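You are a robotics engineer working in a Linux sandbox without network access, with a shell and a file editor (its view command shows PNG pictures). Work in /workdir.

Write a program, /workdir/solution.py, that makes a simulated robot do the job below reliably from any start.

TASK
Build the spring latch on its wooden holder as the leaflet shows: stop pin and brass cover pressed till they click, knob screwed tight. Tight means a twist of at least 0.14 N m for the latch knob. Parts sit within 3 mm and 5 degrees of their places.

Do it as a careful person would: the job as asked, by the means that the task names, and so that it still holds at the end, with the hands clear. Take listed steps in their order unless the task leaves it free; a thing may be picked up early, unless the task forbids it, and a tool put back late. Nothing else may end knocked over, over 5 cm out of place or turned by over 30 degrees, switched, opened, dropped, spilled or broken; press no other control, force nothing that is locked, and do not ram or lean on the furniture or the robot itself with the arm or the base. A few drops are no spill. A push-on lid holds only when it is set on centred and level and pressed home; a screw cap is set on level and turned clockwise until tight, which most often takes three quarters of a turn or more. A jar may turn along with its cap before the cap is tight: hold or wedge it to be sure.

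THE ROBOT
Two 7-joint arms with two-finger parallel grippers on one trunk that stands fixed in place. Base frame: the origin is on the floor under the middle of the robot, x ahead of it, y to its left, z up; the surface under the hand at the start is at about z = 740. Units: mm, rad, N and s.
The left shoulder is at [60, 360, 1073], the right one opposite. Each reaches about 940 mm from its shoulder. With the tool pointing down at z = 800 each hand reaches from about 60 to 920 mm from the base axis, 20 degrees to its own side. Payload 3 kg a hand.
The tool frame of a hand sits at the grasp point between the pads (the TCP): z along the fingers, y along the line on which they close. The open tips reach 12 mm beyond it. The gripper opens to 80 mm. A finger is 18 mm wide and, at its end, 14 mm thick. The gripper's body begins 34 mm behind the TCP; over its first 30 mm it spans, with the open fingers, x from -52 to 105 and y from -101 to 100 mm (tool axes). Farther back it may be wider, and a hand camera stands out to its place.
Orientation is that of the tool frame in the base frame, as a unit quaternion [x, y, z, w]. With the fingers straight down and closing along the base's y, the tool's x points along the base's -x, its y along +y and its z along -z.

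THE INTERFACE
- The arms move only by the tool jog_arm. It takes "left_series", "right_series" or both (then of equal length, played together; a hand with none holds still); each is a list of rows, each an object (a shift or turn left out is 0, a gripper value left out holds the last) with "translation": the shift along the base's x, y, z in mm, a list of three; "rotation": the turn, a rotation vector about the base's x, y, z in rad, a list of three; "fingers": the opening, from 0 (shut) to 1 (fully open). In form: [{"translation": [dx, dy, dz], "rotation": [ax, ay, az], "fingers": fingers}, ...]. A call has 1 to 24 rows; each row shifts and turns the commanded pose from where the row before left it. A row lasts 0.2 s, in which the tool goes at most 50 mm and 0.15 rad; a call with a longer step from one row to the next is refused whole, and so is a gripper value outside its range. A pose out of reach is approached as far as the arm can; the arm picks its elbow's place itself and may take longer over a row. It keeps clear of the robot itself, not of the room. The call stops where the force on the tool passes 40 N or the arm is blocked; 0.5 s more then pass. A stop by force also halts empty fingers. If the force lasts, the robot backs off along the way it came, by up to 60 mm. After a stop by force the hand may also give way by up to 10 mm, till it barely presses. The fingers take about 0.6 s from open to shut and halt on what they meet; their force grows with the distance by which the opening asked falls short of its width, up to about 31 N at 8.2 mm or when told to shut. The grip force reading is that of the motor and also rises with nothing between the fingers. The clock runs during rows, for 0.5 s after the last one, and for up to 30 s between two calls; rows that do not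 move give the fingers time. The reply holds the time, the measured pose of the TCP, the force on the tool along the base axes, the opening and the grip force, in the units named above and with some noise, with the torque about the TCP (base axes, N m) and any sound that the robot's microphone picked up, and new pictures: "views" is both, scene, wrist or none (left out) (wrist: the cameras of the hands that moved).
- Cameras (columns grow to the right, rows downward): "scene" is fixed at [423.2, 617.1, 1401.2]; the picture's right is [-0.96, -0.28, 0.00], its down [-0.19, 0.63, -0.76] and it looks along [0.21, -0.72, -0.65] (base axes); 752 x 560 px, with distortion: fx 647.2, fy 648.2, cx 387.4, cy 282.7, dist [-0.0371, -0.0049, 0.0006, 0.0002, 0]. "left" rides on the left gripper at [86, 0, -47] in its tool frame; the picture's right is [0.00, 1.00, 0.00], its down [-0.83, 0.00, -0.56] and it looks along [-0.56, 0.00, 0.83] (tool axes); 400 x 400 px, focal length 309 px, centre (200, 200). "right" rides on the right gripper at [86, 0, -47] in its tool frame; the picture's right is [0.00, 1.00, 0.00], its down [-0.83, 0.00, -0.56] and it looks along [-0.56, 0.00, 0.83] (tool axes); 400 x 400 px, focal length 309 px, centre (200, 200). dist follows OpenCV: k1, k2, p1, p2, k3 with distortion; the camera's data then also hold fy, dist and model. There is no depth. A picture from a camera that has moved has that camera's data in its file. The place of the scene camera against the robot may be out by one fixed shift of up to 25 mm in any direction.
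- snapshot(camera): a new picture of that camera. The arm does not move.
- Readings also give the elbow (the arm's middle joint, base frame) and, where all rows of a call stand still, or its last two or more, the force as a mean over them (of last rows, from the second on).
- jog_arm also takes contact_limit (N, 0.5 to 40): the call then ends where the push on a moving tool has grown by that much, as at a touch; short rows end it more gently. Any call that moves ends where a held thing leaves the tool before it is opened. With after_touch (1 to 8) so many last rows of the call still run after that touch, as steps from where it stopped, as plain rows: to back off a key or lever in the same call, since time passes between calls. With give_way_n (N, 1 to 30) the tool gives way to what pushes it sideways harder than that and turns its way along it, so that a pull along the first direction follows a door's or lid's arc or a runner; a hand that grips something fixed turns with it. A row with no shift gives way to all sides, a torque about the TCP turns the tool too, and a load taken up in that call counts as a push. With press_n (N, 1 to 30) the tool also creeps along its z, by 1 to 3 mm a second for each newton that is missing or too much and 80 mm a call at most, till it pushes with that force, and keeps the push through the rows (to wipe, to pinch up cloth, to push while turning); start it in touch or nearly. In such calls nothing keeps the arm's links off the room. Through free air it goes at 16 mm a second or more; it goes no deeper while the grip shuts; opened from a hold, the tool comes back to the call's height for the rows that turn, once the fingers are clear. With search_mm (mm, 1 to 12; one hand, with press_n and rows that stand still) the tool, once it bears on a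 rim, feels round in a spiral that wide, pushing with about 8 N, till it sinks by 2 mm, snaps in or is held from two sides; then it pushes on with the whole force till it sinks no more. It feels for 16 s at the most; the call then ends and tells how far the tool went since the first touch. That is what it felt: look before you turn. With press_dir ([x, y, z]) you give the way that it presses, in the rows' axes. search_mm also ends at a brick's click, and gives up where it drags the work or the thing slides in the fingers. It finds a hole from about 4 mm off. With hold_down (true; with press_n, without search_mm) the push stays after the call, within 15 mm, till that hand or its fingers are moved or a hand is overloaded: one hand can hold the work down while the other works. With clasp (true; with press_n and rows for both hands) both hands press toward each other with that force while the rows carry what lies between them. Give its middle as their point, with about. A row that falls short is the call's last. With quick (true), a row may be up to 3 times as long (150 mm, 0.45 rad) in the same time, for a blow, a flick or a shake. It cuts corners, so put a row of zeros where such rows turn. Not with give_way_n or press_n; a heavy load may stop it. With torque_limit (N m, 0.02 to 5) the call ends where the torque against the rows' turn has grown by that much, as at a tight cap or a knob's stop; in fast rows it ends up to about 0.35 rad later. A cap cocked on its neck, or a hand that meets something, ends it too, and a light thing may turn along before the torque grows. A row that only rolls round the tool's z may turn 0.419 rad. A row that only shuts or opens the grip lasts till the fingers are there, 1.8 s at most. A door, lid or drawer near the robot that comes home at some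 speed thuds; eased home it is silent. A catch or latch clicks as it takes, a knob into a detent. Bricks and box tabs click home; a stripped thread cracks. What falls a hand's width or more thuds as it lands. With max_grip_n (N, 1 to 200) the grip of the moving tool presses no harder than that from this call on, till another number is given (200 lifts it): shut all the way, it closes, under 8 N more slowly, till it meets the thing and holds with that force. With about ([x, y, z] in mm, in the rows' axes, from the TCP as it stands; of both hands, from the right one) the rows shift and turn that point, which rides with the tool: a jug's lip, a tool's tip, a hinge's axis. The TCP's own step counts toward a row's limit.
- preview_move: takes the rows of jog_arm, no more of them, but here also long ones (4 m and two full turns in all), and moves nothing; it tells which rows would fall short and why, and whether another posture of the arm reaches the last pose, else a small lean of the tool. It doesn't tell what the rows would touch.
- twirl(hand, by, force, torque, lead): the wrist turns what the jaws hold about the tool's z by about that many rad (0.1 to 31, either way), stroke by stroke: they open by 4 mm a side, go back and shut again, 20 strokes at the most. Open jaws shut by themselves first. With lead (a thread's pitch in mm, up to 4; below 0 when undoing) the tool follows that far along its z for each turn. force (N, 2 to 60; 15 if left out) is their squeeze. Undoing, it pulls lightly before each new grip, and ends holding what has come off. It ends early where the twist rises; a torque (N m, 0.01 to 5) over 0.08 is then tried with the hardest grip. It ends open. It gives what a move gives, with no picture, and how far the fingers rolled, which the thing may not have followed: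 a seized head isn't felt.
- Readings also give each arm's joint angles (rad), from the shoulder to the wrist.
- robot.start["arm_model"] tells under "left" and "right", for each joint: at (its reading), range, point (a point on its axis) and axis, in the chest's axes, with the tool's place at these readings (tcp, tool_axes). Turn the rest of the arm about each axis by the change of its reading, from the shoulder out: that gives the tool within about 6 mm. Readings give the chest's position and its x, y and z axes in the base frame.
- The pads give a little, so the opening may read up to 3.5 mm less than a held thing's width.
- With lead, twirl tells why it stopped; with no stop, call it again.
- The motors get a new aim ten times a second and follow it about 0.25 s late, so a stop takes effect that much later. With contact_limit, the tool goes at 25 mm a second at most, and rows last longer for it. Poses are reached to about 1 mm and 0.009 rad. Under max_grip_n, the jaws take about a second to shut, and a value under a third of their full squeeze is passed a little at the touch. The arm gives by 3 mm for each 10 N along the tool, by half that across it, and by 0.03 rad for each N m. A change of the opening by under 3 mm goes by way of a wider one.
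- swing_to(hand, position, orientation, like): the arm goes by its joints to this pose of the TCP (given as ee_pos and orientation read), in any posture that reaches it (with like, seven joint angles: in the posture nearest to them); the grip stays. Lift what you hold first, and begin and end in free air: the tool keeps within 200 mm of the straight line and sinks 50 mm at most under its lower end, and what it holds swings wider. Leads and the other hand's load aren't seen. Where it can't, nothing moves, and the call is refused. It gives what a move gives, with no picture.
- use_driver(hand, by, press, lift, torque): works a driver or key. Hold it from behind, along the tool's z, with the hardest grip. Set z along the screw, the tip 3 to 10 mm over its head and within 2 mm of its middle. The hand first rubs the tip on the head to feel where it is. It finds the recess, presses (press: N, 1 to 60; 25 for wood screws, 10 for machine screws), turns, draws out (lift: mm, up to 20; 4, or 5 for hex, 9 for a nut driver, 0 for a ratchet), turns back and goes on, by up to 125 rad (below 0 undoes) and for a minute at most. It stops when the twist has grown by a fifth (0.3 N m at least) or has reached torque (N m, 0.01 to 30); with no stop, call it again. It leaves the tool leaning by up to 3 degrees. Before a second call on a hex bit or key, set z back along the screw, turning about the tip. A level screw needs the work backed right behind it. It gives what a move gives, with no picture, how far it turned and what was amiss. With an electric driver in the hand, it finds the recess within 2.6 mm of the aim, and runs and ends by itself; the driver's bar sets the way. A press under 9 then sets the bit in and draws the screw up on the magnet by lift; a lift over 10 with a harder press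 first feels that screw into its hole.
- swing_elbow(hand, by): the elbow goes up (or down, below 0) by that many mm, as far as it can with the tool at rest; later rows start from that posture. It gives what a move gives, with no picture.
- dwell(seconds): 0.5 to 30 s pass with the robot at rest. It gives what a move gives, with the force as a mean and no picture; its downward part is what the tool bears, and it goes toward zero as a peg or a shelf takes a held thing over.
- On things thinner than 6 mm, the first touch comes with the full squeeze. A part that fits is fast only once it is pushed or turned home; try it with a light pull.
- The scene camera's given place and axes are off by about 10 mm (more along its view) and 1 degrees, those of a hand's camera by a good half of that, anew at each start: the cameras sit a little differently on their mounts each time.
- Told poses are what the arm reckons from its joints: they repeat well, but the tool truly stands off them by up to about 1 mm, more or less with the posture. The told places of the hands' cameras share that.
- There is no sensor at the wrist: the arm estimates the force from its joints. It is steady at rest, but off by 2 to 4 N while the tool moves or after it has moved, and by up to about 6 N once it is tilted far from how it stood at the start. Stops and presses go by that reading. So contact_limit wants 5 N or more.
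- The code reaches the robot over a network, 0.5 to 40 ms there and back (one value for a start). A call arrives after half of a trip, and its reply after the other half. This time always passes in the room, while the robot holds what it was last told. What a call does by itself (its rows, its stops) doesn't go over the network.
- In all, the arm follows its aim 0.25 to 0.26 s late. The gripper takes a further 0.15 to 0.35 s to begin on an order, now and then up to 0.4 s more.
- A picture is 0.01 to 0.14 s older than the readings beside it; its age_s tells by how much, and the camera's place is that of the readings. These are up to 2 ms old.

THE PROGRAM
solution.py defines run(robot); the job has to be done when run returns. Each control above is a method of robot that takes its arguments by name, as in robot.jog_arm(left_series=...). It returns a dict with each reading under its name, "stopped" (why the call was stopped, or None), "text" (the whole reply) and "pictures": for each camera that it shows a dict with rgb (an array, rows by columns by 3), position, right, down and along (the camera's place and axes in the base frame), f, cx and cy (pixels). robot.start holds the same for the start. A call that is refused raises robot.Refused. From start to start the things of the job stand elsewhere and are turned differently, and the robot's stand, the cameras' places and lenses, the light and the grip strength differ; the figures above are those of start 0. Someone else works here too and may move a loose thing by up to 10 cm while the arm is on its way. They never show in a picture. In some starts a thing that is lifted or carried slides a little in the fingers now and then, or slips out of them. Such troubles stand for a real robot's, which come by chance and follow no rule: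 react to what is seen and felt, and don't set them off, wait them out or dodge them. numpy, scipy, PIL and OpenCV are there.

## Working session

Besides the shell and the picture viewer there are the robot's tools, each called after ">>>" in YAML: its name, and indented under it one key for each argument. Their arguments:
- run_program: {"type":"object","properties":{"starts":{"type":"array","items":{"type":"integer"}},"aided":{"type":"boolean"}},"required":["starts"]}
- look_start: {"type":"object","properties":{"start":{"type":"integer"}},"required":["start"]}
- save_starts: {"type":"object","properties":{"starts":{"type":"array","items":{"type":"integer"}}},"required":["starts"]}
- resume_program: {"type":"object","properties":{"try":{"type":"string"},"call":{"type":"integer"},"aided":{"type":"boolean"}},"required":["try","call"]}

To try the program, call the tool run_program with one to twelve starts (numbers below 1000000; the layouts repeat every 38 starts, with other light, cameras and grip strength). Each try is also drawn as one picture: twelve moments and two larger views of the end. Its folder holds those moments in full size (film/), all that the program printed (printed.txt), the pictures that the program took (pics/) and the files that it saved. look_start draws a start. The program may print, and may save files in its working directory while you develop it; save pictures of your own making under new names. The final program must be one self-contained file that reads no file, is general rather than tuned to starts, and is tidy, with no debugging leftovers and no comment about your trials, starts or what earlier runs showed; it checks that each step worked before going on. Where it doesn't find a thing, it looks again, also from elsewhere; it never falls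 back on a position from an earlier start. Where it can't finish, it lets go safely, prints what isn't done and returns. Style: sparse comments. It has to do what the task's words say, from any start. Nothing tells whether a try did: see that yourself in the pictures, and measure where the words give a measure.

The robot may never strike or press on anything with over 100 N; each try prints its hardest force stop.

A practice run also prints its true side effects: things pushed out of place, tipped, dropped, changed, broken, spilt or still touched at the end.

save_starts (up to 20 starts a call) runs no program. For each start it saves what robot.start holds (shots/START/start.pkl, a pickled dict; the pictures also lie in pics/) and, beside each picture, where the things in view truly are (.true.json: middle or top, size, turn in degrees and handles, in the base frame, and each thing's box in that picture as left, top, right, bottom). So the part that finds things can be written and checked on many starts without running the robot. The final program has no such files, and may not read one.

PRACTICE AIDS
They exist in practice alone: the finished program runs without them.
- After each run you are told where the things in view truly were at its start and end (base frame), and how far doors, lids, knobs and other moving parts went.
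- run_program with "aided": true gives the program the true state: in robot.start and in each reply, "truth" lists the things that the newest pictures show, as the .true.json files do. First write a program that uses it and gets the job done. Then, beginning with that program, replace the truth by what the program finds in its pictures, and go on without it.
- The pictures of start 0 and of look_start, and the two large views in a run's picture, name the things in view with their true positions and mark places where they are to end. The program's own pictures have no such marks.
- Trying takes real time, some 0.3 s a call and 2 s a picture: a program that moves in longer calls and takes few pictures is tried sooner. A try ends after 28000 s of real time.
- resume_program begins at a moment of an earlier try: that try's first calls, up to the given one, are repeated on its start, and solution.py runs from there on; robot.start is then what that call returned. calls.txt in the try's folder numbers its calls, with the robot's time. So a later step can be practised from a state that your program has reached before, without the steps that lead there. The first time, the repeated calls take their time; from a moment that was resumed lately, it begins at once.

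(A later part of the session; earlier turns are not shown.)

```bash
cd /workdir; cat src/f_job.py src/g_job.py
```

```text
# ---------------------------------------------------------------- knowing the table

SURVEY = ((450, 300, -100, 50), (450, 100, -300, 50), (690, 100, -300, 80), (690, 300, -100, 80))
KIT = (BOARD, PLATE, COVER, BAR, KNOB, GUIDE, GUIDE, PIN, SPRING)


class Bench:
    """The two arms and what they have seen."""

    def __init__(self, robot):
        self.robot, self.readings = robot, dict(robot.start)
        self.arms = [Arm(robot, side, self.readings) for side in ("left", "right")]
        self.table = Table()
        self.holder, self.kit = Thing(HOLDER), [Thing(kind) for kind in KIT]
        self.table.things = [self.holder] + self.kit
        self.tape = self.leaflet = None

    def others(self, thing):
        return [(t.kind.screen, t.pose) for t in self.table.things if t is not thing and t.sure]

    def make_way(self, arm):
        other = self.arms[arm is self.arms[0]]
        if not other.anchored:
            self.park(other)

    def go(self, arm, pose):
        self.make_way(arm)
        self.travel(arm, pose)

    def travel(self, arm, pose):
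        route = self.table.route(arm, arm.pose, pose, arm.load, arm.in_hand)
        if not route:
            raise Setback("the leaflet is in the way")
        arm.follow(route)

    def park(self, arm):
        home = move(430, 360 * arm.sign, 1000) @ DOWN
        if norm(arm.pose[:3, 3] - home[:3, 3]) > 10:
            self.travel(arm, home)

    def survey(self, shift=(0, 0, 0)):
        views = []
        for x, *ys, width in SURVEY:
            goals = [move(*shift) @ move(x, y, 975) @ DOWN for y in ys]
            n = max(len(divide([arm.pose, goal], 45, 8)) for arm, goal in zip(self.arms, goals))
            series = {arm.side + "_series": [dict(row, fingers=width / 80) for row in rows_between(steps(arm.pose, goal, n))]
                      + [STILL] * 2 for arm, goal in zip(self.arms, goals)}
            reply = self.robot.jog_arm(**series, views="wrist")
            self.readings.update(reply)
            views += [arm.view(reply["pictures"][arm.side]) for arm in self.arms]
        return views

    def get_bearings(self):
        """Finds how the cameras sit, the holder, the bounds of the work place and the parts."""
        views = []
        for shift in ((0, 0, 0), (-30, 40, -20), (-20, -50, 10)):
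            views += self.survey(shift)
            own = [[v for v in views if v.camera is arm.camera] for arm in self.arms]
            quality = [find_mount(arm.camera, seen) for arm, seen in zip(self.arms, own)]
            for arm, seen in zip(self.arms, own):
                find_grey(arm.camera, seen)
            self.tape = find_tape(views)
            found = look_for(HOLDER, views, lambda P: np.where((P[:, 0] > 400) & (P[:, 1] < self.tape - 50), TABLE, np.nan))
            if min(quality) > 0.35 and found and found[0][0] > 0.55:
                break
        else:
            raise Stuck("the holder wasn't found")
        pose = found[0][1]
        self.holder.pose, self.holder.sure, self.holder.placed = pose if yaw_of(pose) < 0 else pose @ FLIP, True, True
        self.leaflet = find_leaflet(views, self.tape) @ move(y=-5)
        self.table.walls = [(LEAFLET.shape, self.leaflet), (NEIGHBOUR, move(self.holder.pose[0, 3], self.tape, TABLE))]
        for arm, seen in zip(self.arms, own):
            self.tune(arm, seen)
        self.take_stock(views)
        P = np.vstack([apply(t.pose, t.shape.corners)[:, :2] for t in self.table.things if t.sure])
        self.table.bounds = P.min(0), np.array([P[:, 0].max(), self.tape - 25])

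    def tune(self, arm, views):
        """Refines a camera's mount by close looks at the holder."""
        def refine():
            sights = [v for v in views if v.shows(apply(self.holder.pose, HOLDER.shape.corners)).mean() > 0.5]
            self.holder.pose = calibrate(arm.camera, views, sights, self.holder.pose)

        refine()
        for k in range(3):
            views.append(self.look_at(self.holder.centre, 85, [arm], views[len(views) - k:]))
        refine()

    def look_at(self, point, height, arms=None, unlike=()):
        """A view of the point from whichever side a hand gets to best, other than those of the given views."""
        spot = move(*point[:2], max(TABLE, point[2] - 14))
        options = [(arm.strain(tool) + abs(back) / 15 + norm(tool[:3, 3] - arm.pose[:3, 3]) / 600, arm, tool)
                   for arm, yaw in itertools.product(arms or self.arms, range(0, 360, 20))
                   for back, lean in ((0, 0), (30, 0), (60, 0), (100, 0), (0, 15), (0, 30), (0, 42), (-30, 42))
                   for tool in [spot @ turn(z=yaw) @ turn(y=lean) @ move(54 - 0.68 * height - back, 0, height) @ DOWN]]
        for cost, arm, tool in sorted(options, key=lambda o: o[0] + sum(max(0, o[2][:3, 0] @ v.tool[:3, 0] - 0.4) * 6 for v in unlike)):
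            if np.isfinite(cost) and self.table.room(arm, tool, 80) > 8 and self.table.route(arm, arm.pose, tool):
                self.go(arm, tool)
                if arm.width < 75:
                    arm.open(80)
                return arm.look()
        raise Setback("no hand gets near enough to look")

    def ground(self, P):
        """The floor's height at points within the work place, NaN at others."""
        x, y, _ = apply(inv(self.leaflet), P).T
        inside = (P[:, 0] > 330) & (P[:, 0] < 980) & (P[:, 1] < self.tape + 30) & ((y < 15) | (abs(x) > 210))
        return np.where(inside, self.table.floor(P), np.nan)

    def take_stock(self, views):
        """Looks in the views for the things whose places aren't known."""
        for kind in dict.fromkeys(t.kind for t in self.kit if not t.sure):
            for sure, pose in look_for(kind, views, self.ground, 3):
                wanted = [t for t in self.kit if t.kind is kind and not t.sure]
                on_tape = kind.material != "dark" and abs(apply(pose, kind.shape.centre)[1] - self.tape) < 15
                if wanted and sure > (0.7 if on_tape else 0.55) and self.ground(pose[None, :3, 3])[0] > 0 and all(
                        gap(kind.shape, pose, *other) > -2 for other in self.others(None)):
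                    wanted[0].pose, wanted[0].sure, wanted[0].known = pose, True, False

    def doubt(self, views, *apart):
        """Marks the loose things that the views don't show where they were."""
        for thing in self.table.loose(*apart, *(arm.load for arm in self.arms)):
            others = self.others(thing)
            rates = [certainty(thing.kind, fit(thing.shape, thing.pose, [v], (2, 2, 0.5, 0.3, 0.3, 2), (4, 3, 2), others), [v], others)
                     for v in views if thing.sure and v.shows(apply(thing.pose, thing.shape.corners)).all()]
            if rates and max(rates) < 0.36:
                thing.sure = False

    def inspect(self, thing, guess):
        """Makes out from two or three sides how the thing lies near the guess."""
        views, others, thing.sure, thing.known = [], self.others(thing), False, False
        solid = [(t.shape, t.pose) for t in self.table.things if t is not thing and t.sure and t.kind is not BOARD]
        for count in (2, 3):
            while len(views) < count:
                views.append(self.look_at(apply(guess, thing.shape.centre), 75 if thing.shape.radius < 30 else 110, unlike=views))
            for sure, pose in resolve(thing.kind, guess, self.table.floor, views, others):
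                apart = min(gap(thing.shape, pose, *other) for other in solid)
                if apart > -3 and min(apart, clearance(thing.shape, pose, self.table.floor)) < 3:
                    break
            else:
                return
            if sure < 0.42:
                return
            if sure > (0.7 if count == 2 else 0.55) and (count == 3 or apart > 5):
                thing.pose, thing.sure, thing.known = pose, True, True
                return
            guess = pose

    def search(self, thing):
        """Looks for a thing round where it was last, then over the whole table; tells whether it is found."""
        kind, tried = thing.kind, []
        for shift in (None, None, (0, 0, 0), (-30, 60, -60), (-40, -60, -60)):
            last = [] if thing.pose is None else [thing.pose]
            if shift:
                for arm in self.arms:
                    self.park(arm)
                views = self.survey(shift)
            else:
                views = [self.look_at(thing.centre, 200, unlike=views if tried else ()) for _ in last]
            self.doubt(views)
            self.take_stock(views)
            leads = [thing.pose] if thing.sure else [pose for _, pose in look_for(kind, views, self.ground, 4, 0.2)]
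            alike = [t for t in self.kit if t is not thing and t.sure and t.kind.material == kind.material and t.kind is not PLATE]
            for lead in [pose for pose in leads if all(gap(kind.shape, pose, t.shape, t.pose) > -2 for t in alike)][:2] + last:
                centre = apply(lead, kind.shape.centre)
                if thing.sure or all(norm(centre - spot) > 15 for spot in tried):
                    tried.append(centre)
                    with suppress(Setback):
                        self.inspect(thing, lead)
                    if thing.sure:
                        return True
        return False


# ---------------------------------------------------------------- handling

class Hands(Bench):
    """Taking things and setting them down."""

    def holds(self, thing, pose, **limits):
        return Holds(self.table, self.arms, thing, pose, **limits)

    def free_spots(self, thing, rests):
        return self.table.spots(thing, rests, [(WORK_ROOM, self.holder.pose)])

    def choose(self, here, goal):
        for plan, afresh in itertools.product(here.plans(goal)[:8], (False, True)):
            self.make_way(plan.arm)
            if afresh:
                self.park(plan.arm)
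                plan.arm.unwind()
            there = self.table.route(plan.arm, plan.arm.pose, plan.take)
            on = self.table.route(plan.arm, plan.take, goal.way[-1] @ plan.leave, here.thing, inv(plan.grip))
            if there and on and plan.arm.reaches(there + on + [plan.leave]):
                return plan
        return None

    def choose_among(self, here, goals):
        return next(filter(None, (self.choose(here, goal) for goal in goals)), None)

    def reach(self, thing, plan):
        """Brings the open fingers round the thing; False if it turns out to lie otherwise than planned.

        A thing that was missed at a spot and then found there after all only shows badly from this side.
        """
        arm, views, others = plan.arm, [], self.others(thing)
        thing.pose = planned = plan.take @ inv(plan.grip @ plan.skew)
        over = move(*25 * unit(UP - plan.take[:3, 1] * plan.take[2, 1]))
        self.go(arm, self.table.raised(move(z=40) @ over @ plan.take))
        arm.open(plan.opening)
        for far in (True, False):
            view = arm.look()
            pose = fit(thing.shape, thing.pose, views + [view], (5, 5, 0.1, 0.03, 0.03, 8), (8, 5, 3, 2), others)
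            if certainty(thing.kind, pose, [view], others) > 0.36:
                thing.pose, views = pose, views + [view]
            elif norm(thing.centre - thing.missed_at) > 5:
                thing.sure, thing.missed_at = False, thing.centre
                return False
            turned = len(views) and best_variant(thing.kind, [(v, thing.pose) for v in views], others)
            if turned or norm(thing.pose[:3, 3] - planned[:3, 3]) > 6:
                thing.pose = variants(thing.kind, thing.pose)[turned]
                return False
            take = thing.pose @ plan.grip @ plan.skew
            take[2, 3] = plan.take[2, 3]
            if far:
                self.doubt(views, thing)
                arm.follow([move(z=max(0, arm.pose[2, 3] - take[2, 3] - 50)) @ over @ take, over @ take], 20)
        arm.settle(over @ take, 0.6)
        thing.known = False
        if arm.feel(take):
            if arm.pose[2, 3] > take[2, 3] + 3:
                thing.sure = False
                raise Setback(f"the fingers met something over the {thing.kind.name}")
            arm.rise(1.5)
        return True

    def take(self, thing, plan, slack=3):
        """Grips and lifts the thing; False if it turns out to lie otherwise than planned."""
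        if not self.reach(thing, plan):
            return False
        arm = plan.arm
        arm.shut()
        if abs(arm.width - plan.width) > slack or arm.width < 4:
            arm.open(plan.opening)
            thing.sure = False
            raise Setback(f"the {thing.kind.name} wasn't gripped well")
        in_hand = inv(arm.pose) @ thing.pose
        in_hand[1, 3] = inv(plan.grip)[1, 3]
        self.note_load(arm, thing, in_hand, thing.pose)
        arm.rise(10, 4)
        arm.follow([self.table.raised(arm.pose, thing, arm.in_hand)])
        return True

    def tug(self, thing):
        """Pinches a thing that the fingers get at only askew, and draws or lifts it to where they can take it."""
        def free(offset):
            tool = offset @ plan.take
            return (np.isfinite(plan.arm.strain(tool)) and self.table.room(plan.arm, tool, plan.opening, thing) > 0
                    and all(gap(thing.shape, offset @ thing.pose, *o) > min(3, gap(thing.shape, thing.pose, *o) - 0.5)
                            for o in self.table.obstacles(thing)))

        here = self.holds(thing, thing.pose, skew=True)
        plan = self.choose(here, here)
        if not plan:
            return False
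        arm, on_table = plan.arm, lowest(thing.shape, thing.pose) < TABLE + 2
        pulls = [apply(turn(z=a), (d, 0, 0)) for a in range(0, 360, 20) for d in (25, 45, 70) if on_table]
        for pull in sorted(pulls, key=lambda pull: norm((thing.centre + pull)[:2] - MIDDLE)):
            if all(free(move(*pull * k / 5)) for k in range(1, 6)) and self.holds(thing, move(*pull) @ thing.pose).possible:
                if self.reach(thing, plan):
                    before = arm.pose
                    arm.shut(12)
                    arm.feel(move(*pull) @ arm.pose, 4, 12)
                    thing.pose, thing.sure = arm.pose @ inv(before) @ thing.pose, False
                    arm.open(plan.opening)
                    arm.rise(30, 10)
                return True
        for pose in self.free_spots(thing, [thing.kind.resting(thing.pose)]):
            if here.open_way(False) and free(pose @ inv(thing.pose)):
                if self.take(thing, plan, slack=40):
                    self.put_down(arm, pose)
                    thing.sure = False
                return True
        return False

    @staticmethod
    def fit_load(arm, view, in_hand):
        return inv(view.tool) @ fit(arm.load.shape, view.tool @ in_hand, [view], (1, 0.5, 1, 0.5, 3, 1), (6, 4, 3, 2), axes=view.tool)

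    def note_load(self, arm, thing, in_hand, taken_at):
        view = arm.look()
        arm.load, arm.grip_width, arm.in_hand, arm.taken_at = thing, arm.width, in_hand, taken_at
< truncated lines 295-406 >
... self.choose_among(self.holds(bar, bar.pose), goals)
        spot = next((pose for pose in self.free_spots(bar, BAR.rests[:1])
                     if right.strain(pose @ grip) < 2.5 and self.table.room(right, pose @ grip, 24, bar) > 5), None)
        if not plan or spot is None:
            return self.shift(bar, *goals)
        if self.take(bar, plan):
            roll = about(MEETING[:3, 3], turn(x=-45))
            self.go(left, roll @ plan.leave)
            right.open(60)
            self.travel(right, roll @ side_up @ grip @ move(z=-50))
            met = right.feel(roll @ side_up @ grip)
            right.shut()
            if met or abs(right.width - plan.width) > 3:
                right.open(60)
                right.follow([right.pose @ move(z=-50)])
                raise Setback("the bar wasn't handed over")
            left.open(40)
            self.note_load(right, bar, inv(grip), spot)
            left.follow([left.pose @ move(z=-50)], 20)
            self.put_down(right, spot)
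            bar.sure = False
        return True

    def bring(self, thing, base, place, lean=33, **limits):
        """Takes the thing so that it can go to its place on the base; returns the arm and the place as it suits the grip."""
        sought, limits = [thing], dict(limits, lean=lean)
        for _ in range(12):
            if not thing.sure and not self.search(thing):
                raise Stuck(f"the {thing.kind.name} wasn't found")
            for other in self.table.loose(*sought):
                if not other.sure and not self.search(other):
                    sought.append(other)
            if not thing.sure:
                continue
            if thing.kind in TUMBLERS and thing.pose[2, 2] < 0.99 and not thing.known:
                self.inspect(thing, thing.pose)
                continue
            pose = base.pose @ place
            goal = self.holds(thing, pose, **limits)
            plan = not thing.kind.askew(thing.pose) and self.choose(self.holds(thing, thing.pose), goal)
            if plan:
                fitting = inv(base.pose) @ plan.leave @ inv(plan.grip)
                if self.take(thing, plan):
                    return plan.arm, fitting
            elif not thing.known:
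                self.inspect(thing, thing.pose)
            elif not goal.possible:
                if not self.clear(thing, pose, **limits):
                    break
            elif thing.kind is BAR and abs(thing.pose[2, 2]) < 0.5 and self.hand_over(thing):
                continue
            elif not (self.shift(thing, goal) or self.clear(thing, thing.pose) or self.tug(thing)
                      or self.clear(thing, thing.pose, skew=True)):
                break
        thing.known = False
        raise Setback(f"the {thing.kind.name} couldn't be taken")

    def clear(self, thing, pose, **limits):
        """Sees to a loose thing that keeps the hands from holding the thing at this pose; False if there is none."""
        def distance(other):
            return min(gap(thing.shape, offset @ pose, other.shape, other.pose, 150) for offset in (np.eye(4), *limits.get("way", ())))

        near = sorted((t for t in self.table.loose(thing) if distance(t) < 150), key=distance)[:4]
        for group in itertools.chain([()], *(itertools.combinations(near, n) for n in (1, 2, 4))):
            if Holds(self.table.without(group), self.arms, thing, pose, **limits).possible:
                for other in group:
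                    if not other.sure:
                        other.pose = other.pose if self.search(other) else None
                    elif not other.known:
                        self.inspect(other, other.pose)
                    elif not (self.shift(other) or self.tug(other)):
                        continue
                    return True
                if not group:
                    break
        return False


# ---------------------------------------------------------------- the job

class Job(Hands):
    def verify(self, arm, thing, base, place):
        """Looks whether the thing sits in its place, from a second side if in doubt."""
        thing.pose, thing.placed = base.pose @ place, True
        views = [arm.look()]
        while True:
            self.see_work(views[-1], base)
            thing.pose, others = base.pose @ place, self.others(thing)
            seen = fit(thing.shape, thing.pose, views, (1, 1, 1, 2, 2, 2), (6, 4, 3, 2), others)
            shown, off = support(thing.shape, seen, views[-1], others)[0] > 0.4, inv(thing.pose) @ seen
            if shown and norm(off[:3, 3]) < 3 and norm(rotvec(off)) < 5:
                return
            if len(views) > 2:
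                thing.pose, thing.sure, thing.placed = seen, False, False
                raise Setback(f"the {thing.kind.name} doesn't sit in its place")
            views.append(self.look_at(thing.centre, 110, unlike=views))

    def insert(self, thing, base, place, clear):
        arm, place = self.bring(thing, base, place)
        for _ in range(3):
            if self.lower(arm, self.hover(arm, base, place, (clear + 25, clear + 3))) < 2.5:
                self.release(arm)
                return self.verify(arm, thing, base, place)
        raise Setback(f"the {thing.kind.name} didn't go in")

    def lay_spring(self, spring, plate):
        """Its coils hide where it ends, so it is felt onto the stop and against the left posts before it goes down."""
        arm, place = self.bring(spring, plate, move(-9.5, 0, 15.7))
        along = plate.pose[:3, 0]
        over_stop = self.hover(arm, plate, move(7.5) @ place, (45, 20))
        arm.feel(move(z=-3) @ over_stop, 1.5, 6)
        on_stop = arm.pose[2, 3]
        arm.rise(3)
        if not arm.feel(move(*-16 * along) @ arm.pose, 1.5, 6):
            raise Setback("the spring didn't meet the posts")
        posts = move(z=on_stop - over_stop[2, 3]) @ move(*along * ((arm.pose - over_stop)[:3, 3] @ along)) @ over_stop
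        for back in (1.2, 0.4, 2):
            arm.settle(move(*back * along) @ move(z=3) @ posts)
            arm.feel(move(*back * along) @ move(z=-5) @ posts, 1.5, 6)
            if arm.pose[2, 3] < on_stop - 1.8:
                self.release(arm)
                return self.verify(arm, spring, plate, place)
            arm.rise(4)
        raise Setback("the spring didn't go in")

    def slide_bar(self, bar, plate):
        """The far end can't be seen and may droop, so it is tried higher up if it meets the guide."""
        way = [move(*plate.pose[:3, 0] * d) for d in (40, 80, 130)]
        arm, place = self.bring(bar, plate, BAR_PLACE, way=way)
        for y, z in ((0, 1), (0, 6), (0, 11), (0, -4), (4, 3), (-4, 3)):
            self.hover(arm, plate, move(130, y, z) @ place, (30, 0))
            tools = [plate.pose @ move(*offset) @ place @ inv(arm.in_hand)
                     for offset in ((130, y, z), (108, y, z), (100, 0, 0), (65, 0, 0), (30, 0, 0), (0, 0, 0))]
            met = next((k for k in range(1, len(tools)) if arm.feel(tools[k], 4, 15)), None)
            if not met:
                arm.settle(tools[-1], 0.7)
                self.release(arm)
                return self.verify(arm, bar, plate, place)
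            if any(arm.feel(tool, 4, 25) for tool in tools[met - 1::-1]):
                self.release(arm)
                raise Stuck("the bar is jammed in the guides")
        raise Setback("the bar doesn't slide in")

    def snap(self, arm, base, place, clear):
        """Presses the load into its place till it clicks."""
        thing, arm.heard = arm.load, ""
        for _ in range(3):
            leave = self.hover(arm, base, place, (clear + 25, clear + 2))
            arm.feel(move(z=-1.5) @ leave, 2)
            arm.press_on(11)
            if not arm.clicked and arm.pose[2, 3] > leave[2, 3] + 4.6:
                arm.press(10, search_mm=2)
            for force in (17, 24):
                if arm.pose[2, 3] < leave[2, 3] + 4.6:
                    arm.press_on(force)
            if not arm.clicked:
                arm.jog([STILL] * 3)
                arm.rise(3, 1)
            if arm.clicked:
                arm.load, thing.pose, thing.placed = None, base.pose @ place, True
                arm.press(8)
                arm.open(arm.grip_width + 6)
                return arm.rise(30, 10)
        raise Setback(f"the {thing.kind.name} didn't click")

    def steady(self, arm, bar, plate):
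        """Grips the bar by its free end, from the side away from the other hand, and brings it to its place."""
        holds = self.holds(bar, bar.pose, only=arm, keep_out=[(LEFT_SIDE, self.holder.pose)])
        plans = holds.plans(holds, 0)
        if not plans:
            raise Setback("the bar's end is out of reach")
        grip, error = inv(bar.pose) @ plans[0].take, BAR_PLACE[0, 3] - (inv(plate.pose) @ bar.pose)[0, 3]
        self.travel(arm, bar.pose @ move(25, 0, 25) @ grip)
        arm.open(plans[0].opening)
        self.see_work(arm.look(), self.holder)
        arm.settle(move(z=15) @ bar.pose @ grip, 0.4)
        if arm.feel(bar.pose @ grip):
            raise Setback("the fingers met something over the bar")
        arm.shut()
        arm.anchored = True
        if abs(error) > 1:
            before = arm.pose[:3, 3]
            arm.feel(move(*error * bar.pose[:3, 0]) @ arm.pose, 2, 10)
            bar.pose = move(*(arm.pose[:3, 3] - before) * (1, 1, 0)) @ bar.pose

    def set_pin(self, pin, bar, plate):
        """The pin's hole overhangs the guide, so the other hand keeps the bar from being levered out."""
        left, right = self.arms
        while self.clear(bar, bar.pose, only=right, keep_out=[(LEFT_SIDE, self.holder.pose)]):
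            pass
        _, place = self.bring(pin, bar, PIN_PLACE, only=left, keep_out=[(RIGHT_SIDE, self.holder.pose)], margin=1.2)
        self.go(left, move(z=40) @ bar.pose @ place @ inv(left.in_hand))
        self.see_work(left.look(), bar)
        self.steady(right, bar, plate)
        self.snap(left, bar, place, 6.5)
        right.open(24)
        right.rise(30, 10)

    def set_cover(self, cover, plate):
        arm, place = self.bring(cover, plate, move(z=3))
        self.snap(arm, plate, place, 26)

    def start_thread(self, arm, plate, place):
        """Sets the knob on and turns it without letting go; it has caught if it sinks, or holds against a light pull."""
        leave = self.hover(arm, plate, place, (13, 12.5))
        free = arm.force[2]
        arm.feel(move(z=3) @ leave, 1.5, 6)
        if arm.pose[2, 3] > leave[2, 3] + 8.5:
            return False
        arm.press(6)
        touch = arm.pose
        arm.roll(-150, press_n=6, press_dir=[0, 0, -1])
        if arm.pose[2, 3] < touch[2, 3] - 0.25:
            return True
        for _ in range(7):
            arm.jog([{"translation": [0, 0, 1.5]}] + [STILL] * 3)
            if arm.force[2] < free - 3:
                arm.feel(move(z=touch[2, 3] - arm.pose[2, 3]) @ arm.pose, 1.5, 12)
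                return True
        return False

    @staticmethod
    def tighten(arm, frame):
        """Grips the knob along the slot, gives it a last hard turn and leaves the bar in its place."""
        tool = min((frame @ turn(z=a) @ DOWN for a in (90, -90)), key=lambda T: arm.strain(T) + arm.strain(T @ turn(z=30)))
        arm.follow(arm.sweep(arm.pose, tool))
        arm.settle(tool)
        arm.shut()
        arm.jog([{"rotation": [0, 0, -0.04]}] * 10, torque_limit=0.3)
        arm.settle(move(*(tool - arm.pose)[:2, 3]) @ arm.pose, 0.4)
        arm.open(42)

    def screw(self, knob, bar, plate):
        way = [about((bar.pose @ KNOB_PLACE)[:3, 3], turn(z=-a)) for a in range(30, 151, 30)]
        arm, place = self.bring(knob, bar, KNOB_PLACE, way=way, lean=0)
        for _ in range(4):
            self.hover(arm, bar, place, (35,))
            through_slot = inv(plate.pose) @ bar.pose @ place
            through_slot[1, 3] /= 3
            if self.start_thread(arm, plate, through_slot):
                break
        else:
            raise Setback("the knob didn't catch its thread")
        arm.load, knob.pose, knob.placed = None, bar.pose @ place, True
        middle = (plate.pose + self.holder.pose) / 2 @ BAR_PLACE @ KNOB_PLACE
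        seat, rolled = move(*middle[:2, 3], (knob.pose @ inv(arm.in_hand))[2, 3]), 0
        for _ in range(10):
            with suppress(Setback):
                over = move(z=max(0, 5.5 - rolled / 6.3)) @ seat
                arm.open(42)
                arm.settle(over @ turn(z=yaw_of(arm.pose @ DOWN)) @ DOWN)
                reply = arm.note(self.robot.twirl(hand=arm.side, by=11, force=15, torque=0.18, lead=1))
                rolled += reply["fingers rolled"]
                over[2, 3] = arm.pose[2, 3]
                if "torque" in str(reply["stopped"]):
                    self.tighten(arm, over @ turn(z=yaw_of(plate.pose)))
                    if rolled > 25 or reply["fingers rolled"] < 1:
                        return arm.rise(30, 10)
        raise Stuck("the knob doesn't get tight")

    def steps(self):
        _, plate, cover, bar, knob, first, second, pin, spring = self.kit
        return {
            "finding the parts": self.get_bearings,
            "plate": lambda: self.insert(plate, self.holder, move(z=18.2), 9),
            "left guide": lambda: self.insert(first, plate, move(-42, 0, 16), 16),
            "right guide": lambda: self.insert(second, plate, move(42, 0, 16), 16),
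            "spring": lambda: self.lay_spring(spring, plate),
            "bar": lambda: self.slide_bar(bar, plate),
            "stop pin": lambda: self.set_pin(pin, bar, plate),
            "cover": lambda: self.set_cover(cover, plate),
            "knob": lambda: self.screw(knob, bar, plate),
        }

    def attempt(self, step):
        for _ in range(10):
            try:
                return step()
            except (Setback, self.robot.Refused) as trouble:
                reason = str(trouble)
                self.recover()
        raise Stuck(reason)

    def recover(self):
        """Frees both hands and lifts them clear; a load goes back to where it was taken from."""
        for arm in sorted(self.arms, key=lambda a: bool(a.load)):
            for _ in range(3):
                with suppress(Setback, self.robot.Refused):
                    if arm.anchored:
                        arm.open(24)
                    arm.follow([self.table.raised(arm.pose, arm.load, arm.in_hand)], 10)
                    if arm.load:
                        self.put_down(arm, arm.taken_at)
                    break


def run(robot):
    job = Job(robot)
    to_do = job.steps()
    try:
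        for name, step in list(to_do.items()):
            job.attempt(step)
            del to_do[name]
    except Stuck as reason:
        job.recover()
        print(f"Stopped: {reason}. Not done: {', '.join(to_do)}.")
    for arm in job.arms:
        with suppress(Setback, robot.Refused):
            job.park(arm)
```

```bash
cd /workdir; cat src/c_vision.py
```

```text
# ---------------------------------------------------------------- seeing

MOUNT = move(86, 0, -47) @ turn(y=-34.22) @ turn(z=90)
LYING = (20, 20, 0.3, 0.3, 0.3, 20)


def ramp(value, low, high):
    return np.clip((value - low) / (high - low), 0, 1)


def blur(image, sigma):
    return cv2.GaussianBlur(image, (0, 0), sigma)


def disc(size):
    return cv2.getStructuringElement(cv2.MORPH_ELLIPSE, (2 * int(size / 2) + 1,) * 2)


def sample(image, uv, how=cv2.INTER_LINEAR):
    uv = uv.astype(np.float32)
    return cv2.remap(image, uv[..., 0], uv[..., 1], how, borderMode=cv2.BORDER_REPLICATE)


class Camera:
    """What is learnt about a hand's camera: how it sits on the tool and how it shows the grey of the table."""

    def __init__(self):
        self.mount = MOUNT.copy()
        self.grey = np.full(3, 120, np.float32)


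class View:
    def __init__(self, camera, picture, tool, width):
        self.camera, self.tool, self.width = camera, tool, width
        self.rgb = blur(picture["rgb"].astype(np.float32), 0.6)
        self.f, self.mid = picture["f"], np.array([picture["cx"], picture["cy"]]) - 0.5
        self.size = np.array(self.rgb.shape[1::-1])
        self.maps = {}

    @property
    def pose(self):
        return self.tool @ self.camera.mount

    @property
    def scale(self):
        """About how many pixels a mm on the table takes up."""
        return self.f / (1.2 * (self.pose[2, 3] - TABLE))

    def pixels(self, P):
        return self.f * P[..., :2] / np.maximum(P[..., 2:], 1) + self.mid.astype(P.dtype)

    def within(self, uv, border=2):
        return ((uv > border) & (uv < self.size - 1 - border)).all(-1)

    def ground(self, uv):
        rays = np.c_[(uv - self.mid) / self.f, np.ones(len(uv))] @ self.pose[:3, :3].T
        return self.pose[:3, 3] + rays * (TABLE - self.pose[2, 3]) / np.minimum(rays[:, 2:], -1e-3)

    @cached_property
    def open_sight(self):
        """1 where the fingers don't block the view."""
        mask = np.ones(self.rgb.shape[:2], np.uint8)
        for solid in fingers(round(self.width, 1)).solids:
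            uv = self.pixels(apply(inv(self.camera.mount), solid.reshape(-1, 3)))
            cv2.fillConvexPoly(mask, cv2.convexHull(np.round(uv).astype(np.int32)), 0)
        return cv2.erode(mask, np.ones((7, 7), np.uint8)).astype(np.float32)

    def shows(self, P):
        uv = self.pixels(apply(inv(self.pose), P))
        return self.within(uv) & (sample(self.open_sight, uv[None])[0] > 0.5)

    @cached_property
    def gradient(self):
        """The strength of the edge at each pixel, from 0 to 1, and twice the angle of its normal."""
        image = np.log(self.rgb + 25)
        gx, gy = (cv2.Sobel(image, cv2.CV_32F, *d) / 8 for d in ((1, 0), (0, 1)))
        a, b = (gx * gx - gy * gy).mean(2), 2 * (gx * gy).mean(2)
        return np.hypot(a, b) ** 0.5, np.arctan2(b, a)

    def oriented(self, slack):
        """For eight directions of an edge: how well one within slack pixels runs that way."""
        if slack not in self.maps:
            strength, angle = self.gradient
            strength = ramp(strength, 0.008, 0.03) * ramp(strength / (cv2.dilate(strength, np.ones((3, 3))) + 1e-6), 0.6, 0.9)
            self.maps[slack] = np.stack([
                blur(cv2.dilate((strength * ramp(np.cos(angle - k * np.pi / 4), 0.6, 0.9)).astype(np.float32), disc(slack)), 0.4 * slack)
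                for k in range(8)])
        return self.maps[slack]

    @cached_property
    def colours(self):
        """Brightness, redness and yellowness against the table's grey, as logarithms."""
        r, g, b = cv2.split(np.log((blur(self.rgb, 0.7) + 8) / (self.camera.grey + 8)))
        return (r + g) / 2, r - g, g - b

    def material(self, name):
        """How much each pixel looks like that material, from 0 to 1."""
        if name not in self.maps:
            light, red, yellow = self.colours
            plain = ramp(red + yellow, 0.25, 0.16)

            def above_ground(image, scale):
                small = np.clip(128 + scale * image[::4, ::4], 0, 255).astype(np.uint8)
                ground = cv2.resize(cv2.medianBlur(small, 25), image.shape[::-1]).astype(np.float32)
                return image - (ground - 127.5) / scale

            def textured():
                fine = abs(light - blur(light, 0.4 + 0.7 * self.scale))
                return cv2.morphologyEx(ramp(blur(fine, 1.2 * self.scale), 0.006, 0.016), cv2.MORPH_OPEN, disc(13 * self.scale))

            self.maps[name] = {
                "brass": lambda: ramp(yellow, 0.33, 0.5) * ramp(red, 0.6, 0.45),
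                "wood": lambda: ramp(red, 0.04, 0.08) * ramp(yellow, 0.06, 0.12) * ramp(yellow, 0.5, 0.35),
                "dark": lambda: ramp(light, -0.35, -0.6) * plain,
                "steel": lambda: ramp(above_ground(light, 100), 0.02, 0.2) * plain,
                "nylon": lambda: plain * np.maximum(ramp(above_ground(light, 100), 0.1, 0.3) * ramp(red + yellow, -0.03, 0.02),
                                                    ramp(above_ground(red + yellow, 300), 0.02, 0.06)),
                "coils": lambda: textured() * ramp(blur(light, 2 * self.scale), -1.0, -0.8),
            }[name]().astype(np.float32)
        return self.maps[name]

    def edges(self, shape, pose, reach, others=()):
        """The shape's edge points (camera frame), how the picture's edges move with them, how far off these lie."""
        C = inv(self.pose) @ pose
        index, outline = shape.seen(inv(C)[:3, 3])
        P = apply(C, shape.points[index])
        keep = self.within(self.pixels(P), 3) & (P[:, 2] > 10)
        for other, at in others:
            back = inv(at) @ self.pose
            keep[keep] = ~other.hides(apply(back, P[keep]) if keep.any() else np.zeros((0, 3)), back[:3, 3], 0.5)
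        index, outline, P = index[keep], outline[keep], P[keep]
        if not len(index):
            return P, P, np.zeros(0), np.zeros(0), np.zeros(0), outline
        uv = self.pixels(P)
        along = 10 * (self.pixels(P + 0.1 * shape.tangents[index] @ C[:3, :3].T) - uv)
        span = norm(along, axis=1) * shape.length[index]
        along = unit(along)
        normal = along[:, ::-1] * (1, -1)
        steps = np.arange(-reach - 1, reach + 1.01, 0.5)
        line = uv[:, None] + steps[:, None] * normal[:, None]
        profile = sum(sample(self.rgb, line + k * along[:, None], cv2.INTER_CUBIC) for k in (-1.2, 0, 1.2)) / 3
        slope = norm(profile[:, 2:] - profile[:, :-2], axis=2) / np.sqrt(3)
        slope /= (profile.mean((1, 2))[:, None] + 60) / 180
        peak = (slope[:, 1:-1] >= slope[:, :-2]) & (slope[:, 1:-1] > slope[:, 2:])
        merit = peak * np.minimum(slope[:, 1:-1], 25) * np.exp(-0.5 * (steps[2:-2] / (0.6 * reach)) ** 2)
        i, j = np.arange(len(uv)), merit.argmax(1) + 1
        a, b, c = slope[i, j - 1], slope[i, j], slope[i, j + 1]
        found = merit.max(1) > 0
        offset = found * (steps[j + 1] + 0.25 * (a - c) / np.minimum(a - 2 * b + c, -1e-6))
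        pull = self.f / P[:, 2:] * np.c_[normal, -(normal * P[:, :2]).sum(1) / P[:, 2]]
        return P, pull, offset, found * ramp(b, 2, 8), span, outline

    def blockers(self, others=()):
        return [(fingers(round(self.width, 1)), self.tool), *others]

    def match(self, shape, poses, slack, material=None):
        """How well the picture bears out each of many poses, and which share of the shape is in view."""
        C = (inv(self.pose) @ poses).astype(np.float32)
        eye = unit(-np.einsum("nji,nj->ni", C[:, :3, :3], C[:, :3, 3]) - shape.centre)
        azimuth = np.round(np.degrees(np.arctan2(eye[:, 1], eye[:, 0])) / 15).astype(int) % 24
        elevation = np.round(np.degrees(np.arcsin(np.clip(eye[:, 2], -1, 1))) / 10).astype(int) + 9
        key, maps = azimuth * 19 + elevation, self.oriented(slack)
        score, share = np.zeros(len(poses)), np.zeros(len(poses))
        for k in np.unique(key):
            points, members = shape.template(int(k // 19 * 15), int(k % 19 * 10 - 90)), np.flatnonzero(key == k)
            for n in np.array_split(members, len(members) // 2000 + 1):
                uv = self.pixels(points @ C[n, :3, :3].transpose(0, 2, 1) + C[n, None, :3, 3])
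                way = uv[:, 60:120] - uv[:, :60]
                way = np.round(np.arctan2(way[..., 0], -way[..., 1]) * 8 / np.pi).astype(int) % 8
                u, v = (np.clip(uv[..., i] + 0.5, 0, self.size[i] - 1).astype(int) for i in (0, 1))
                seen = self.within(uv) * (self.open_sight[v, u] if material else 1)

                def mean(values, part):
                    return (values * seen[:, part]).sum(1) / np.maximum(seen[:, part].sum(1), 1)

                score[n], share[n] = mean(maps[way, v[:, :60], u[:, :60]], slice(60)), seen[:, :60].mean(1)
                if material:
                    stuff = self.material(material)[v[:, 120:], u[:, 120:]]
                    score[n] = (score[n] + mean(stuff[:, :30], slice(120, 150)) - mean(stuff[:, 30:], slice(150, 180))) / 2
        return score, share


def twist_rows(P, pull, frame):
    """How edge offsets change with a small shift (mm) and turn (degrees) in the axes of frame."""
    P, pull = apply(inv(frame), P), pull @ frame[:3, :3]
    return np.c_[pull, np.radians(np.cross(P, pull))]


def robust_step(rows, offsets, weights, reach, spread, drift):
    stiff = 1 / np.asarray(spread, float) ** 2
    step = np.zeros(len(stiff))
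    for scale in (reach, reach / 2, reach / 3, reach / 4):
        w = weights / (1 + ((offsets - rows @ step) / scale) ** 2) ** 2
        step = np.linalg.solve((rows.T * w) @ rows + np.diag(stiff), (rows.T * w) @ offsets - stiff * drift)
    return step


def fit(shape, pose, views, spread=LYING, reaches=(5, 3, 2, 2), others=(), axes=np.eye(4)):
    """Moves the pose onto the edges in the views; spread says how far it may be off along and about the axes."""
    drift = np.zeros(6)
    for reach in reaches:
        frame = axes.copy()
        frame[:3, 3] = apply(pose, shape.centre)
        found = [(view, view.edges(shape, pose, reach, view.blockers(others))) for view in views]
        rows = np.vstack([twist_rows(e[0], e[1], inv(view.pose) @ frame) for view, e in found])
        offsets, weights = (np.concatenate(c) for c in zip(*((e[2], e[3] * np.minimum(e[4] / 3, 1)) for _, e in found)))
        step = robust_step(rows, offsets, weights, reach, spread, drift)
        drift += step
        pose = frame @ nudge(step) @ inv(frame) @ pose
    return pose


def support(shape, pose, view, others=()):
    """The share of the shape's edges that the picture shows, and their length in pixels."""
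    _, _, offset, strength, span, outline = view.edges(shape, pose, 2, view.blockers(others))
    weight = span * np.where(outline, 1, 0.5)
    return (weight * strength * ramp(abs(offset), 1.5, 0.7)).sum() / (weight.sum() + 1e-9), span.sum()


def slid(shape, pose, view, others, span):
    """The pose shifted along its own x to where the edges across that axis agree best with the view."""
    def merit(x):
        _, pull, offset, strength, length, _ = view.edges(shape, pose @ move(x), 2, view.blockers(others))
        across = abs(unit(pull) @ (inv(view.pose) @ pose)[:3, 0])
        return (length * across * (strength * ramp(abs(offset), 2, 0.5) - 0.4)).sum() - 0.3 * abs(x)

    return pose @ move(max(np.arange(-span, span + 0.1, 0.5), key=merit))


def shifted(pose, **spans):
    """The pose shifted over a grid; each span is (half its width, its step)."""
    grid = np.meshgrid(*(np.arange(-spans[a][0], spans[a][0] + 1e-6, spans[a][1]) if a in spans else [0] for a in "xyz"))
    poses = np.tile(pose, (grid[0].size, 1, 1))
    poses[:, :3, 3] += np.stack([g.ravel() for g in grid], 1)
    return poses


def calibrate(camera, views, sights=(), holder=None, reaches=(6, 4, 3, 2, 2)):
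    """Fits the camera's mount to the fingers in the views and, with sights of the holder, to that too."""
    for reach in reaches:
        rows, offsets, weights = [], [], []
        for view, on_holder in [(v, False) for v in views] + [(v, True) for v in sights]:
            thing = (HOLDER.shape, holder, reach, view.blockers()) if on_holder else (fingers(view.width), view.tool, reach)
            P, pull, offset, strength, _, _ = view.edges(*thing)
            own = twist_rows(P, pull, inv(view.pose) @ holder) if on_holder else np.zeros((len(P), 6))
            rows.append(np.c_[-twist_rows(P, pull, np.eye(4)), own])
            offsets.append(offset)
            weights.append(strength if on_holder else strength / len(views))
        off = inv(MOUNT) @ camera.mount
        spread = (10, 10, 10) + ((0.6,) * 3 if sights else (0.02,) * 3) + (20, 20, 1, 0.05, 0.05, 20)
        step = robust_step(np.vstack(rows), np.concatenate(offsets), np.concatenate(weights), reach, spread,
                           np.r_[off[:3, 3], rotvec(off), np.zeros(6)])
        camera.mount = camera.mount @ nudge(step)
        holder = holder @ nudge(step[6:]) if sights else holder
    return holder


def find_mount(camera, views):
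    """The fingers are what stays put in pictures taken from different places with the same opening."""
    view, hand = copy.copy(views[0]), fingers(views[0].width)
    view.maps = {5: np.min([v.oriented(5) for v in views if abs(v.width - view.width) < 1], 0)}
    tried = []
    for depth in range(-28, 32, 4):
        camera.mount = MOUNT @ move(z=depth)
        shifts = shifted(np.eye(4), x=(18, 1), y=(18, 1))
        score, share = view.match(hand, view.pose @ shifts @ inv(camera.mount), 5)
        camera.mount = camera.mount @ inv(shifts[(score * np.minimum(share, 0.2)).argmax()])
        calibrate(camera, views, reaches=(8, 5, 3, 2))
        found = [v.edges(fingers(v.width), v.tool, 2) for v in views]
        tried.append((np.concatenate([e[3] * (abs(e[2]) < 1) for e in found]).mean(), camera.mount))
    quality, camera.mount = max(tried, key=lambda t: t[0])
    return quality


def find_grey(camera, views):
    spots = np.array([(x, y, TABLE) for x in range(540, 760, 4) for y in range(-150, 250, 4)], float)
    camera.grey = np.median(np.vstack([sample(v.rgb, v.pixels(apply(inv(v.pose), spots))[None])[0][v.shows(spots)]
                                       for v in views]), 0)


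def rate(kind, pose, view, others=()):
    """How sure the view is of the thing at this pose (0 to 1), and how much that view counts."""
    edges, length = support(kind.shape, pose, view, others)
    if not length:
        return 0.0, 0.0
    plain, share = view.match(kind.shape, pose[None], 2)
    both, share = view.match(kind.shape, pose[None], 2, kind.material)
    trust = 0.2 if kind is SPRING else 0.5
    return trust * edges + (1 - trust) * (2 * both[0] - plain[0]), length * share[0] ** 2


def certainty(kind, pose, views, others=()):
    """Like rate, over several views; clear edges do where shade or the background spoil the colours."""
    sure, weight = np.array([rate(kind, pose, view, others) for view in views]).T
    edges = np.array([support(kind.shape, pose, view, others)[0] for view in views])
    return np.maximum(sure, edges - 0.25) @ weight / (weight.sum() + 1e-9)


def guesses(kind, view, ground, count):
    """The likeliest poses of the thing in one view; ground(points) tells how high it would lie, or NaN."""
    shape, eye = kind.shape, view.pose[:3, 3]
    slack = int(np.clip(5 * view.scale, 5, 11))
    stuff = blur(view.material(kind.material), slack / 2)
    around = cv2.blur(stuff, (int(shape.radius * slack * 0.6) + 20,) * 2)
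    grid = shifted(move(*eye[:2], TABLE), x=(400, 4), y=(400, 4))[:, :3, 3]
    grid[:, 2] = ground(grid)
    grid = grid[norm(grid - eye, axis=1) < 1.75 * (eye[2] - TABLE)]
    found = []
    for rest in kind.rests[:1] if kind is BAR else kind.rests:
        uv = view.pixels(apply(inv(view.pose), grid + apply(rest, shape.centre)))
        inside = np.flatnonzero(view.within(uv))
        if not len(inside):
            continue
        spots = grid[inside[(sample(stuff, uv[None, inside])[0] > 0.2) & (sample(around, uv[None, inside])[0] < 0.8)]]
        turns = np.array([turn(z=a) @ rest for a in kind.yaws(rest, min(300 / shape.radius, 15))
                          if a < 180 or len(variants(kind, rest)) == 1 or abs(rest[2, 2]) < 0.5])
        poses = np.repeat(turns[None], len(spots), 0)
        poses[:, :, :3, 3] += spots[:, None]
        poses = poses.reshape(-1, 4, 4)
        score, share = view.match(shape, poses, slack, kind.material)
        score *= np.minimum(1, share / 0.7)
        for _ in range(count if len(poses) else 0):
            best = score.argmax()
            if score[best] > 0.33:
                found.append((score[best], poses[best]))
            score[norm(poses[:, :2, 3] - poses[best, :2, 3], axis=1) < max(12, shape.radius / 2)] = 0
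    return [pose for _, pose in sorted(found, key=lambda f: -f[0])[:count + len(kind.rests) - 1]]


def variants(kind, pose):
    """The pose and those with the same outline."""
    turns = [np.eye(4), FLIP] if kind in (PLATE, COVER, BAR, BOARD) else [np.eye(4)]
    turns += [T @ turn(x=90) for T in turns] if kind is BAR else []
    return [pose @ T for T in turns]


def pitted(view, pose):
    """Above 0 where the view shows the bar's holes as dark spots on its top, below 0 where it shows plain steel."""
    P = apply(pose, [(x + d, y, 6 * np.sign(pose[2, 2])) for x in (-67.9, 17.4) for d in range(-14, 15) for y in (-1, 1)])
    light = sample(view.colours[0], view.pixels(apply(inv(view.pose), P))[None])[0].reshape(2, -1, 2).mean(2)
    dip = np.minimum(light[:, :-12], light[:, 12:]) - light[:, 6:-6]
    return (dip.max(1) - 0.12) @ view.shows(P).reshape(2, -1).all(1)


def best_variant(kind, sightings, others=()):
    """Which of the variants the (view, pose) pairs bear out best."""
    def merit(view, pose):
        if kind is BAR:
            return pitted(view, pose) if abs(pose[2, 2]) > 0.5 else -0.1 if abs(sightings[0][1][2, 2]) > 0.5 else 0.05
        share, length = support(kind.shape, pose, view, others)
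        return (share - 0.4) * length

    return np.sum([[merit(view, variant) for variant in variants(kind, pose)] for view, pose in sightings], 0).argmax()


def look_for(kind, views, ground, count=2, least=0.35):
    """Places of the thing on the table as (certainty, pose), the surest first."""
    shape, found = kind.shape, []
    for view in views:
        for guess in guesses(kind, view, ground, count):
            pose = fit(shape, guess, [view], (4, 4, 0.2, 0.03, 0.03, 10), (5, 3, 2))
            if rate(kind, pose, view)[0] < least:
                continue
            witnesses = [v for v in views if v is view or v.shows(apply(pose, shape.corners)).mean() > 0.6]
            fitted = [(v, pose if v is view else fit(shape, pose, [v], (1.5, 1.5, 0.2, 0.03, 0.03, 1), (3, 2))) for v in witnesses]
            i = best_variant(kind, fitted)
            sure, weight = np.array([rate(kind, variants(kind, p)[i], v) for v, p in fitted]).T
            found.append((sure @ weight ** 2 / (weight @ weight + 1e-9), variants(kind, pose)[i]))
    kept = []
    for sure, pose in sorted(found, key=lambda f: -f[0]):
        if all(norm(apply(pose, shape.centre) - apply(p, shape.centre)) > max(11, shape.radius / 2) for _, p in kept):
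            kept.append((sure, pose))
    return kept


def clearance(shape, pose, floor):
    return lowest(shape, pose) - floor(apply(pose, [shape.centre]))[0]


def bedded(kind, pose, floor):
    """The pose with the thing laid flat and onto the floor, as far as it nearly is so."""
    if kind.axis:
        pose = min((pose @ turn(**{kind.axis: a}) for a in np.arange(0, 180, 0.5)), key=lambda T: abs(T[2, 1]))
    centre, tip = apply(pose, kind.shape.centre), kind.tip(pose)
    if norm(tip) < 2 + 70 / kind.shape.radius:
        pose = about(centre, turn(*tip)) @ pose
    above, sunk = clearance(kind.shape, pose, floor), TABLE - lowest(kind.shape, pose)
    return move(z=-above if abs(above) < 3 else sunk * (sunk > -3)) @ pose


def resolve(kind, guess, floor, views, others=()):
    """Poses near the guess as (certainty, pose), however the thing leans and whatever it lies on; the surest first."""
    shape, random, n = kind.shape, np.random.default_rng(0), 24000

    def jolted(poses, mm, degrees):
        jolts = np.tile(np.eye(4), (len(poses), 1, 1))
        jolts[:, :3, :3] = Rotation.from_rotvec(random.normal(size=(len(poses), 3)) * degrees, degrees=True).as_matrix()
        centres = (poses @ np.r_[shape.centre, 1])[:, :3]
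        jolts[:, :3, 3] = centres - (jolts[:, :3, :3] @ centres[..., None])[..., 0] + random.normal(size=centres.shape) * mm
        return jolts @ poses

    def score(poses, slack):
        return sum(merit * np.minimum(1, share / 0.6) for merit, share in (v.match(shape, poses, slack, kind.material) for v in views))

    centre, span = apply(guess, shape.centre), 7 + shape.radius / 6
    poses = move(*centre[:2]) @ np.array(kind.rests)[random.integers(len(kind.rests), size=n)]
    askew = np.arange(n)[:, None] % 3 > 0
    poses = jolted(jolted(poses, (span, span, 0), (0, 0, 180)), 0, askew * (1, 1, 0) * min(25, 700 / shape.radius))
    poses[:, 2, 3] += askew[:, 0] * random.uniform(-22, 22, n) + floor((poses @ np.r_[shape.centre, 1])[:, :3]) - lowest(shape, poses)
    poses[:, 2, 3] += np.maximum(TABLE - lowest(shape, poses), 0)
    poses = np.vstack([guess[None], poses[np.argsort(-score(poses, 11))[:79]]])
    for slack, mm, keep in ((11, 4, 80), (11, 3, 60), (7, 2.5, 50), (7, 2, 40), (5, 1.5, 30), (5, 1, 24), (3, 0.7, 16)):
        brood = jolted(np.repeat(poses, 60, 0), mm, 60 * mm / shape.radius)
        brood[::60] = poses
        brood[:, 2, 3] += np.maximum(TABLE - lowest(shape, brood), 0)
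        merit = score(brood, slack).reshape(-1, 60)
        poses = brood[np.arange(len(poses)) * 60 + merit.argmax(1)][np.argsort(-merit.max(1))[:keep]]
    found = []
    for pose in (guess, *poses):
        pose = bedded(kind, fit(shape, pose, views, (3, 3, 3, 6, 6, 6), (4, 3, 2), others), floor)
        pose = fit(shape, pose, views, (2, 2, 0.05, 0.03, 0.03, 3), (3, 2), others)
        pose = variants(kind, pose)[best_variant(kind, [(view, pose) for view in views], others)]
        found.append((certainty(kind, pose, views, others) + 0.04 * (norm(kind.tip(pose)) < 1), pose))
    return sorted(found, key=lambda f: 0.12 * (clearance(shape, f[1], floor) > 1) - f[0])


def seen_at(views, P, image):
    """The mean of image(view) at the points P over the views that show them; NaN where none does."""
    flat, total, count = P.reshape(-1, 3), 0, 0
    for view in views:
        uv = view.pixels(apply(inv(view.pose), flat))
        u, v = np.clip(uv + 0.5, 0, view.size - 1).astype(int).T
        shown = view.within(uv) * view.open_sight[v, u]
        total, count = total + shown * image(view)[v, u], count + shown
    return np.where(count > 0, total / np.maximum(count, 1), np.nan).reshape(P.shape[:-1])


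def find_tape(views):
    """The y of the yellow line that bounds the work place on the left."""
    ys = np.arange(100.0, 600, 2)
    P = np.array([[(x, y, TABLE) for x in range(520, 800, 5)] for y in ys])
    yellow = np.nan_to_num(seen_at(views, P, lambda v: v.material("brass"))).mean(1)
    yellow = np.convolve(yellow, np.ones(7) / 7, "same")
    return ys[yellow.argmax()] if yellow.max() > 0.4 else 450.0


def find_leaflet(views, tape):
    """The leaflet: a bright page that begins along a straight foot, to the right of the tape."""
    def best(poses, inside, outside):
        a, b = (seen_at(views, P @ poses[:, :3, :3].transpose(0, 2, 1) + poses[:, None, :3, 3], lambda v: v.colours[0])
                for P in (inside, outside))
        return poses[np.nan_to_num(np.clip(a - b, -0.1, 0.25)).sum(1).argmax()]

    foot = np.c_[np.arange(-200, 201, 10), np.zeros((41, 2))]
    sides = np.array([(x, 0.51 * z, z) for x in (-1, 1) for z in range(6, 60, 6)])
    pose = best(np.vstack([shifted(move(870, tape - y, TABLE) @ turn(z=a), x=(170, 3))
                           for a in np.arange(-105, -74, 1.5) for y in range(200, 460, 40)]), foot + (0, 3, 7), foot - (0, 7, 0))
    return best(np.array([pose @ move(x, y) @ turn(z=a) for x in range(-81, 82, 3) for y in range(-12, 5, 2) for a in (-2, -1, 0, 1, 2)]),
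                np.vstack([foot + (0, 2, 5), sides * (206, 1, 1)]), np.vstack([foot - (0, 3, 0), sides * (215, 1, 1)]))
```

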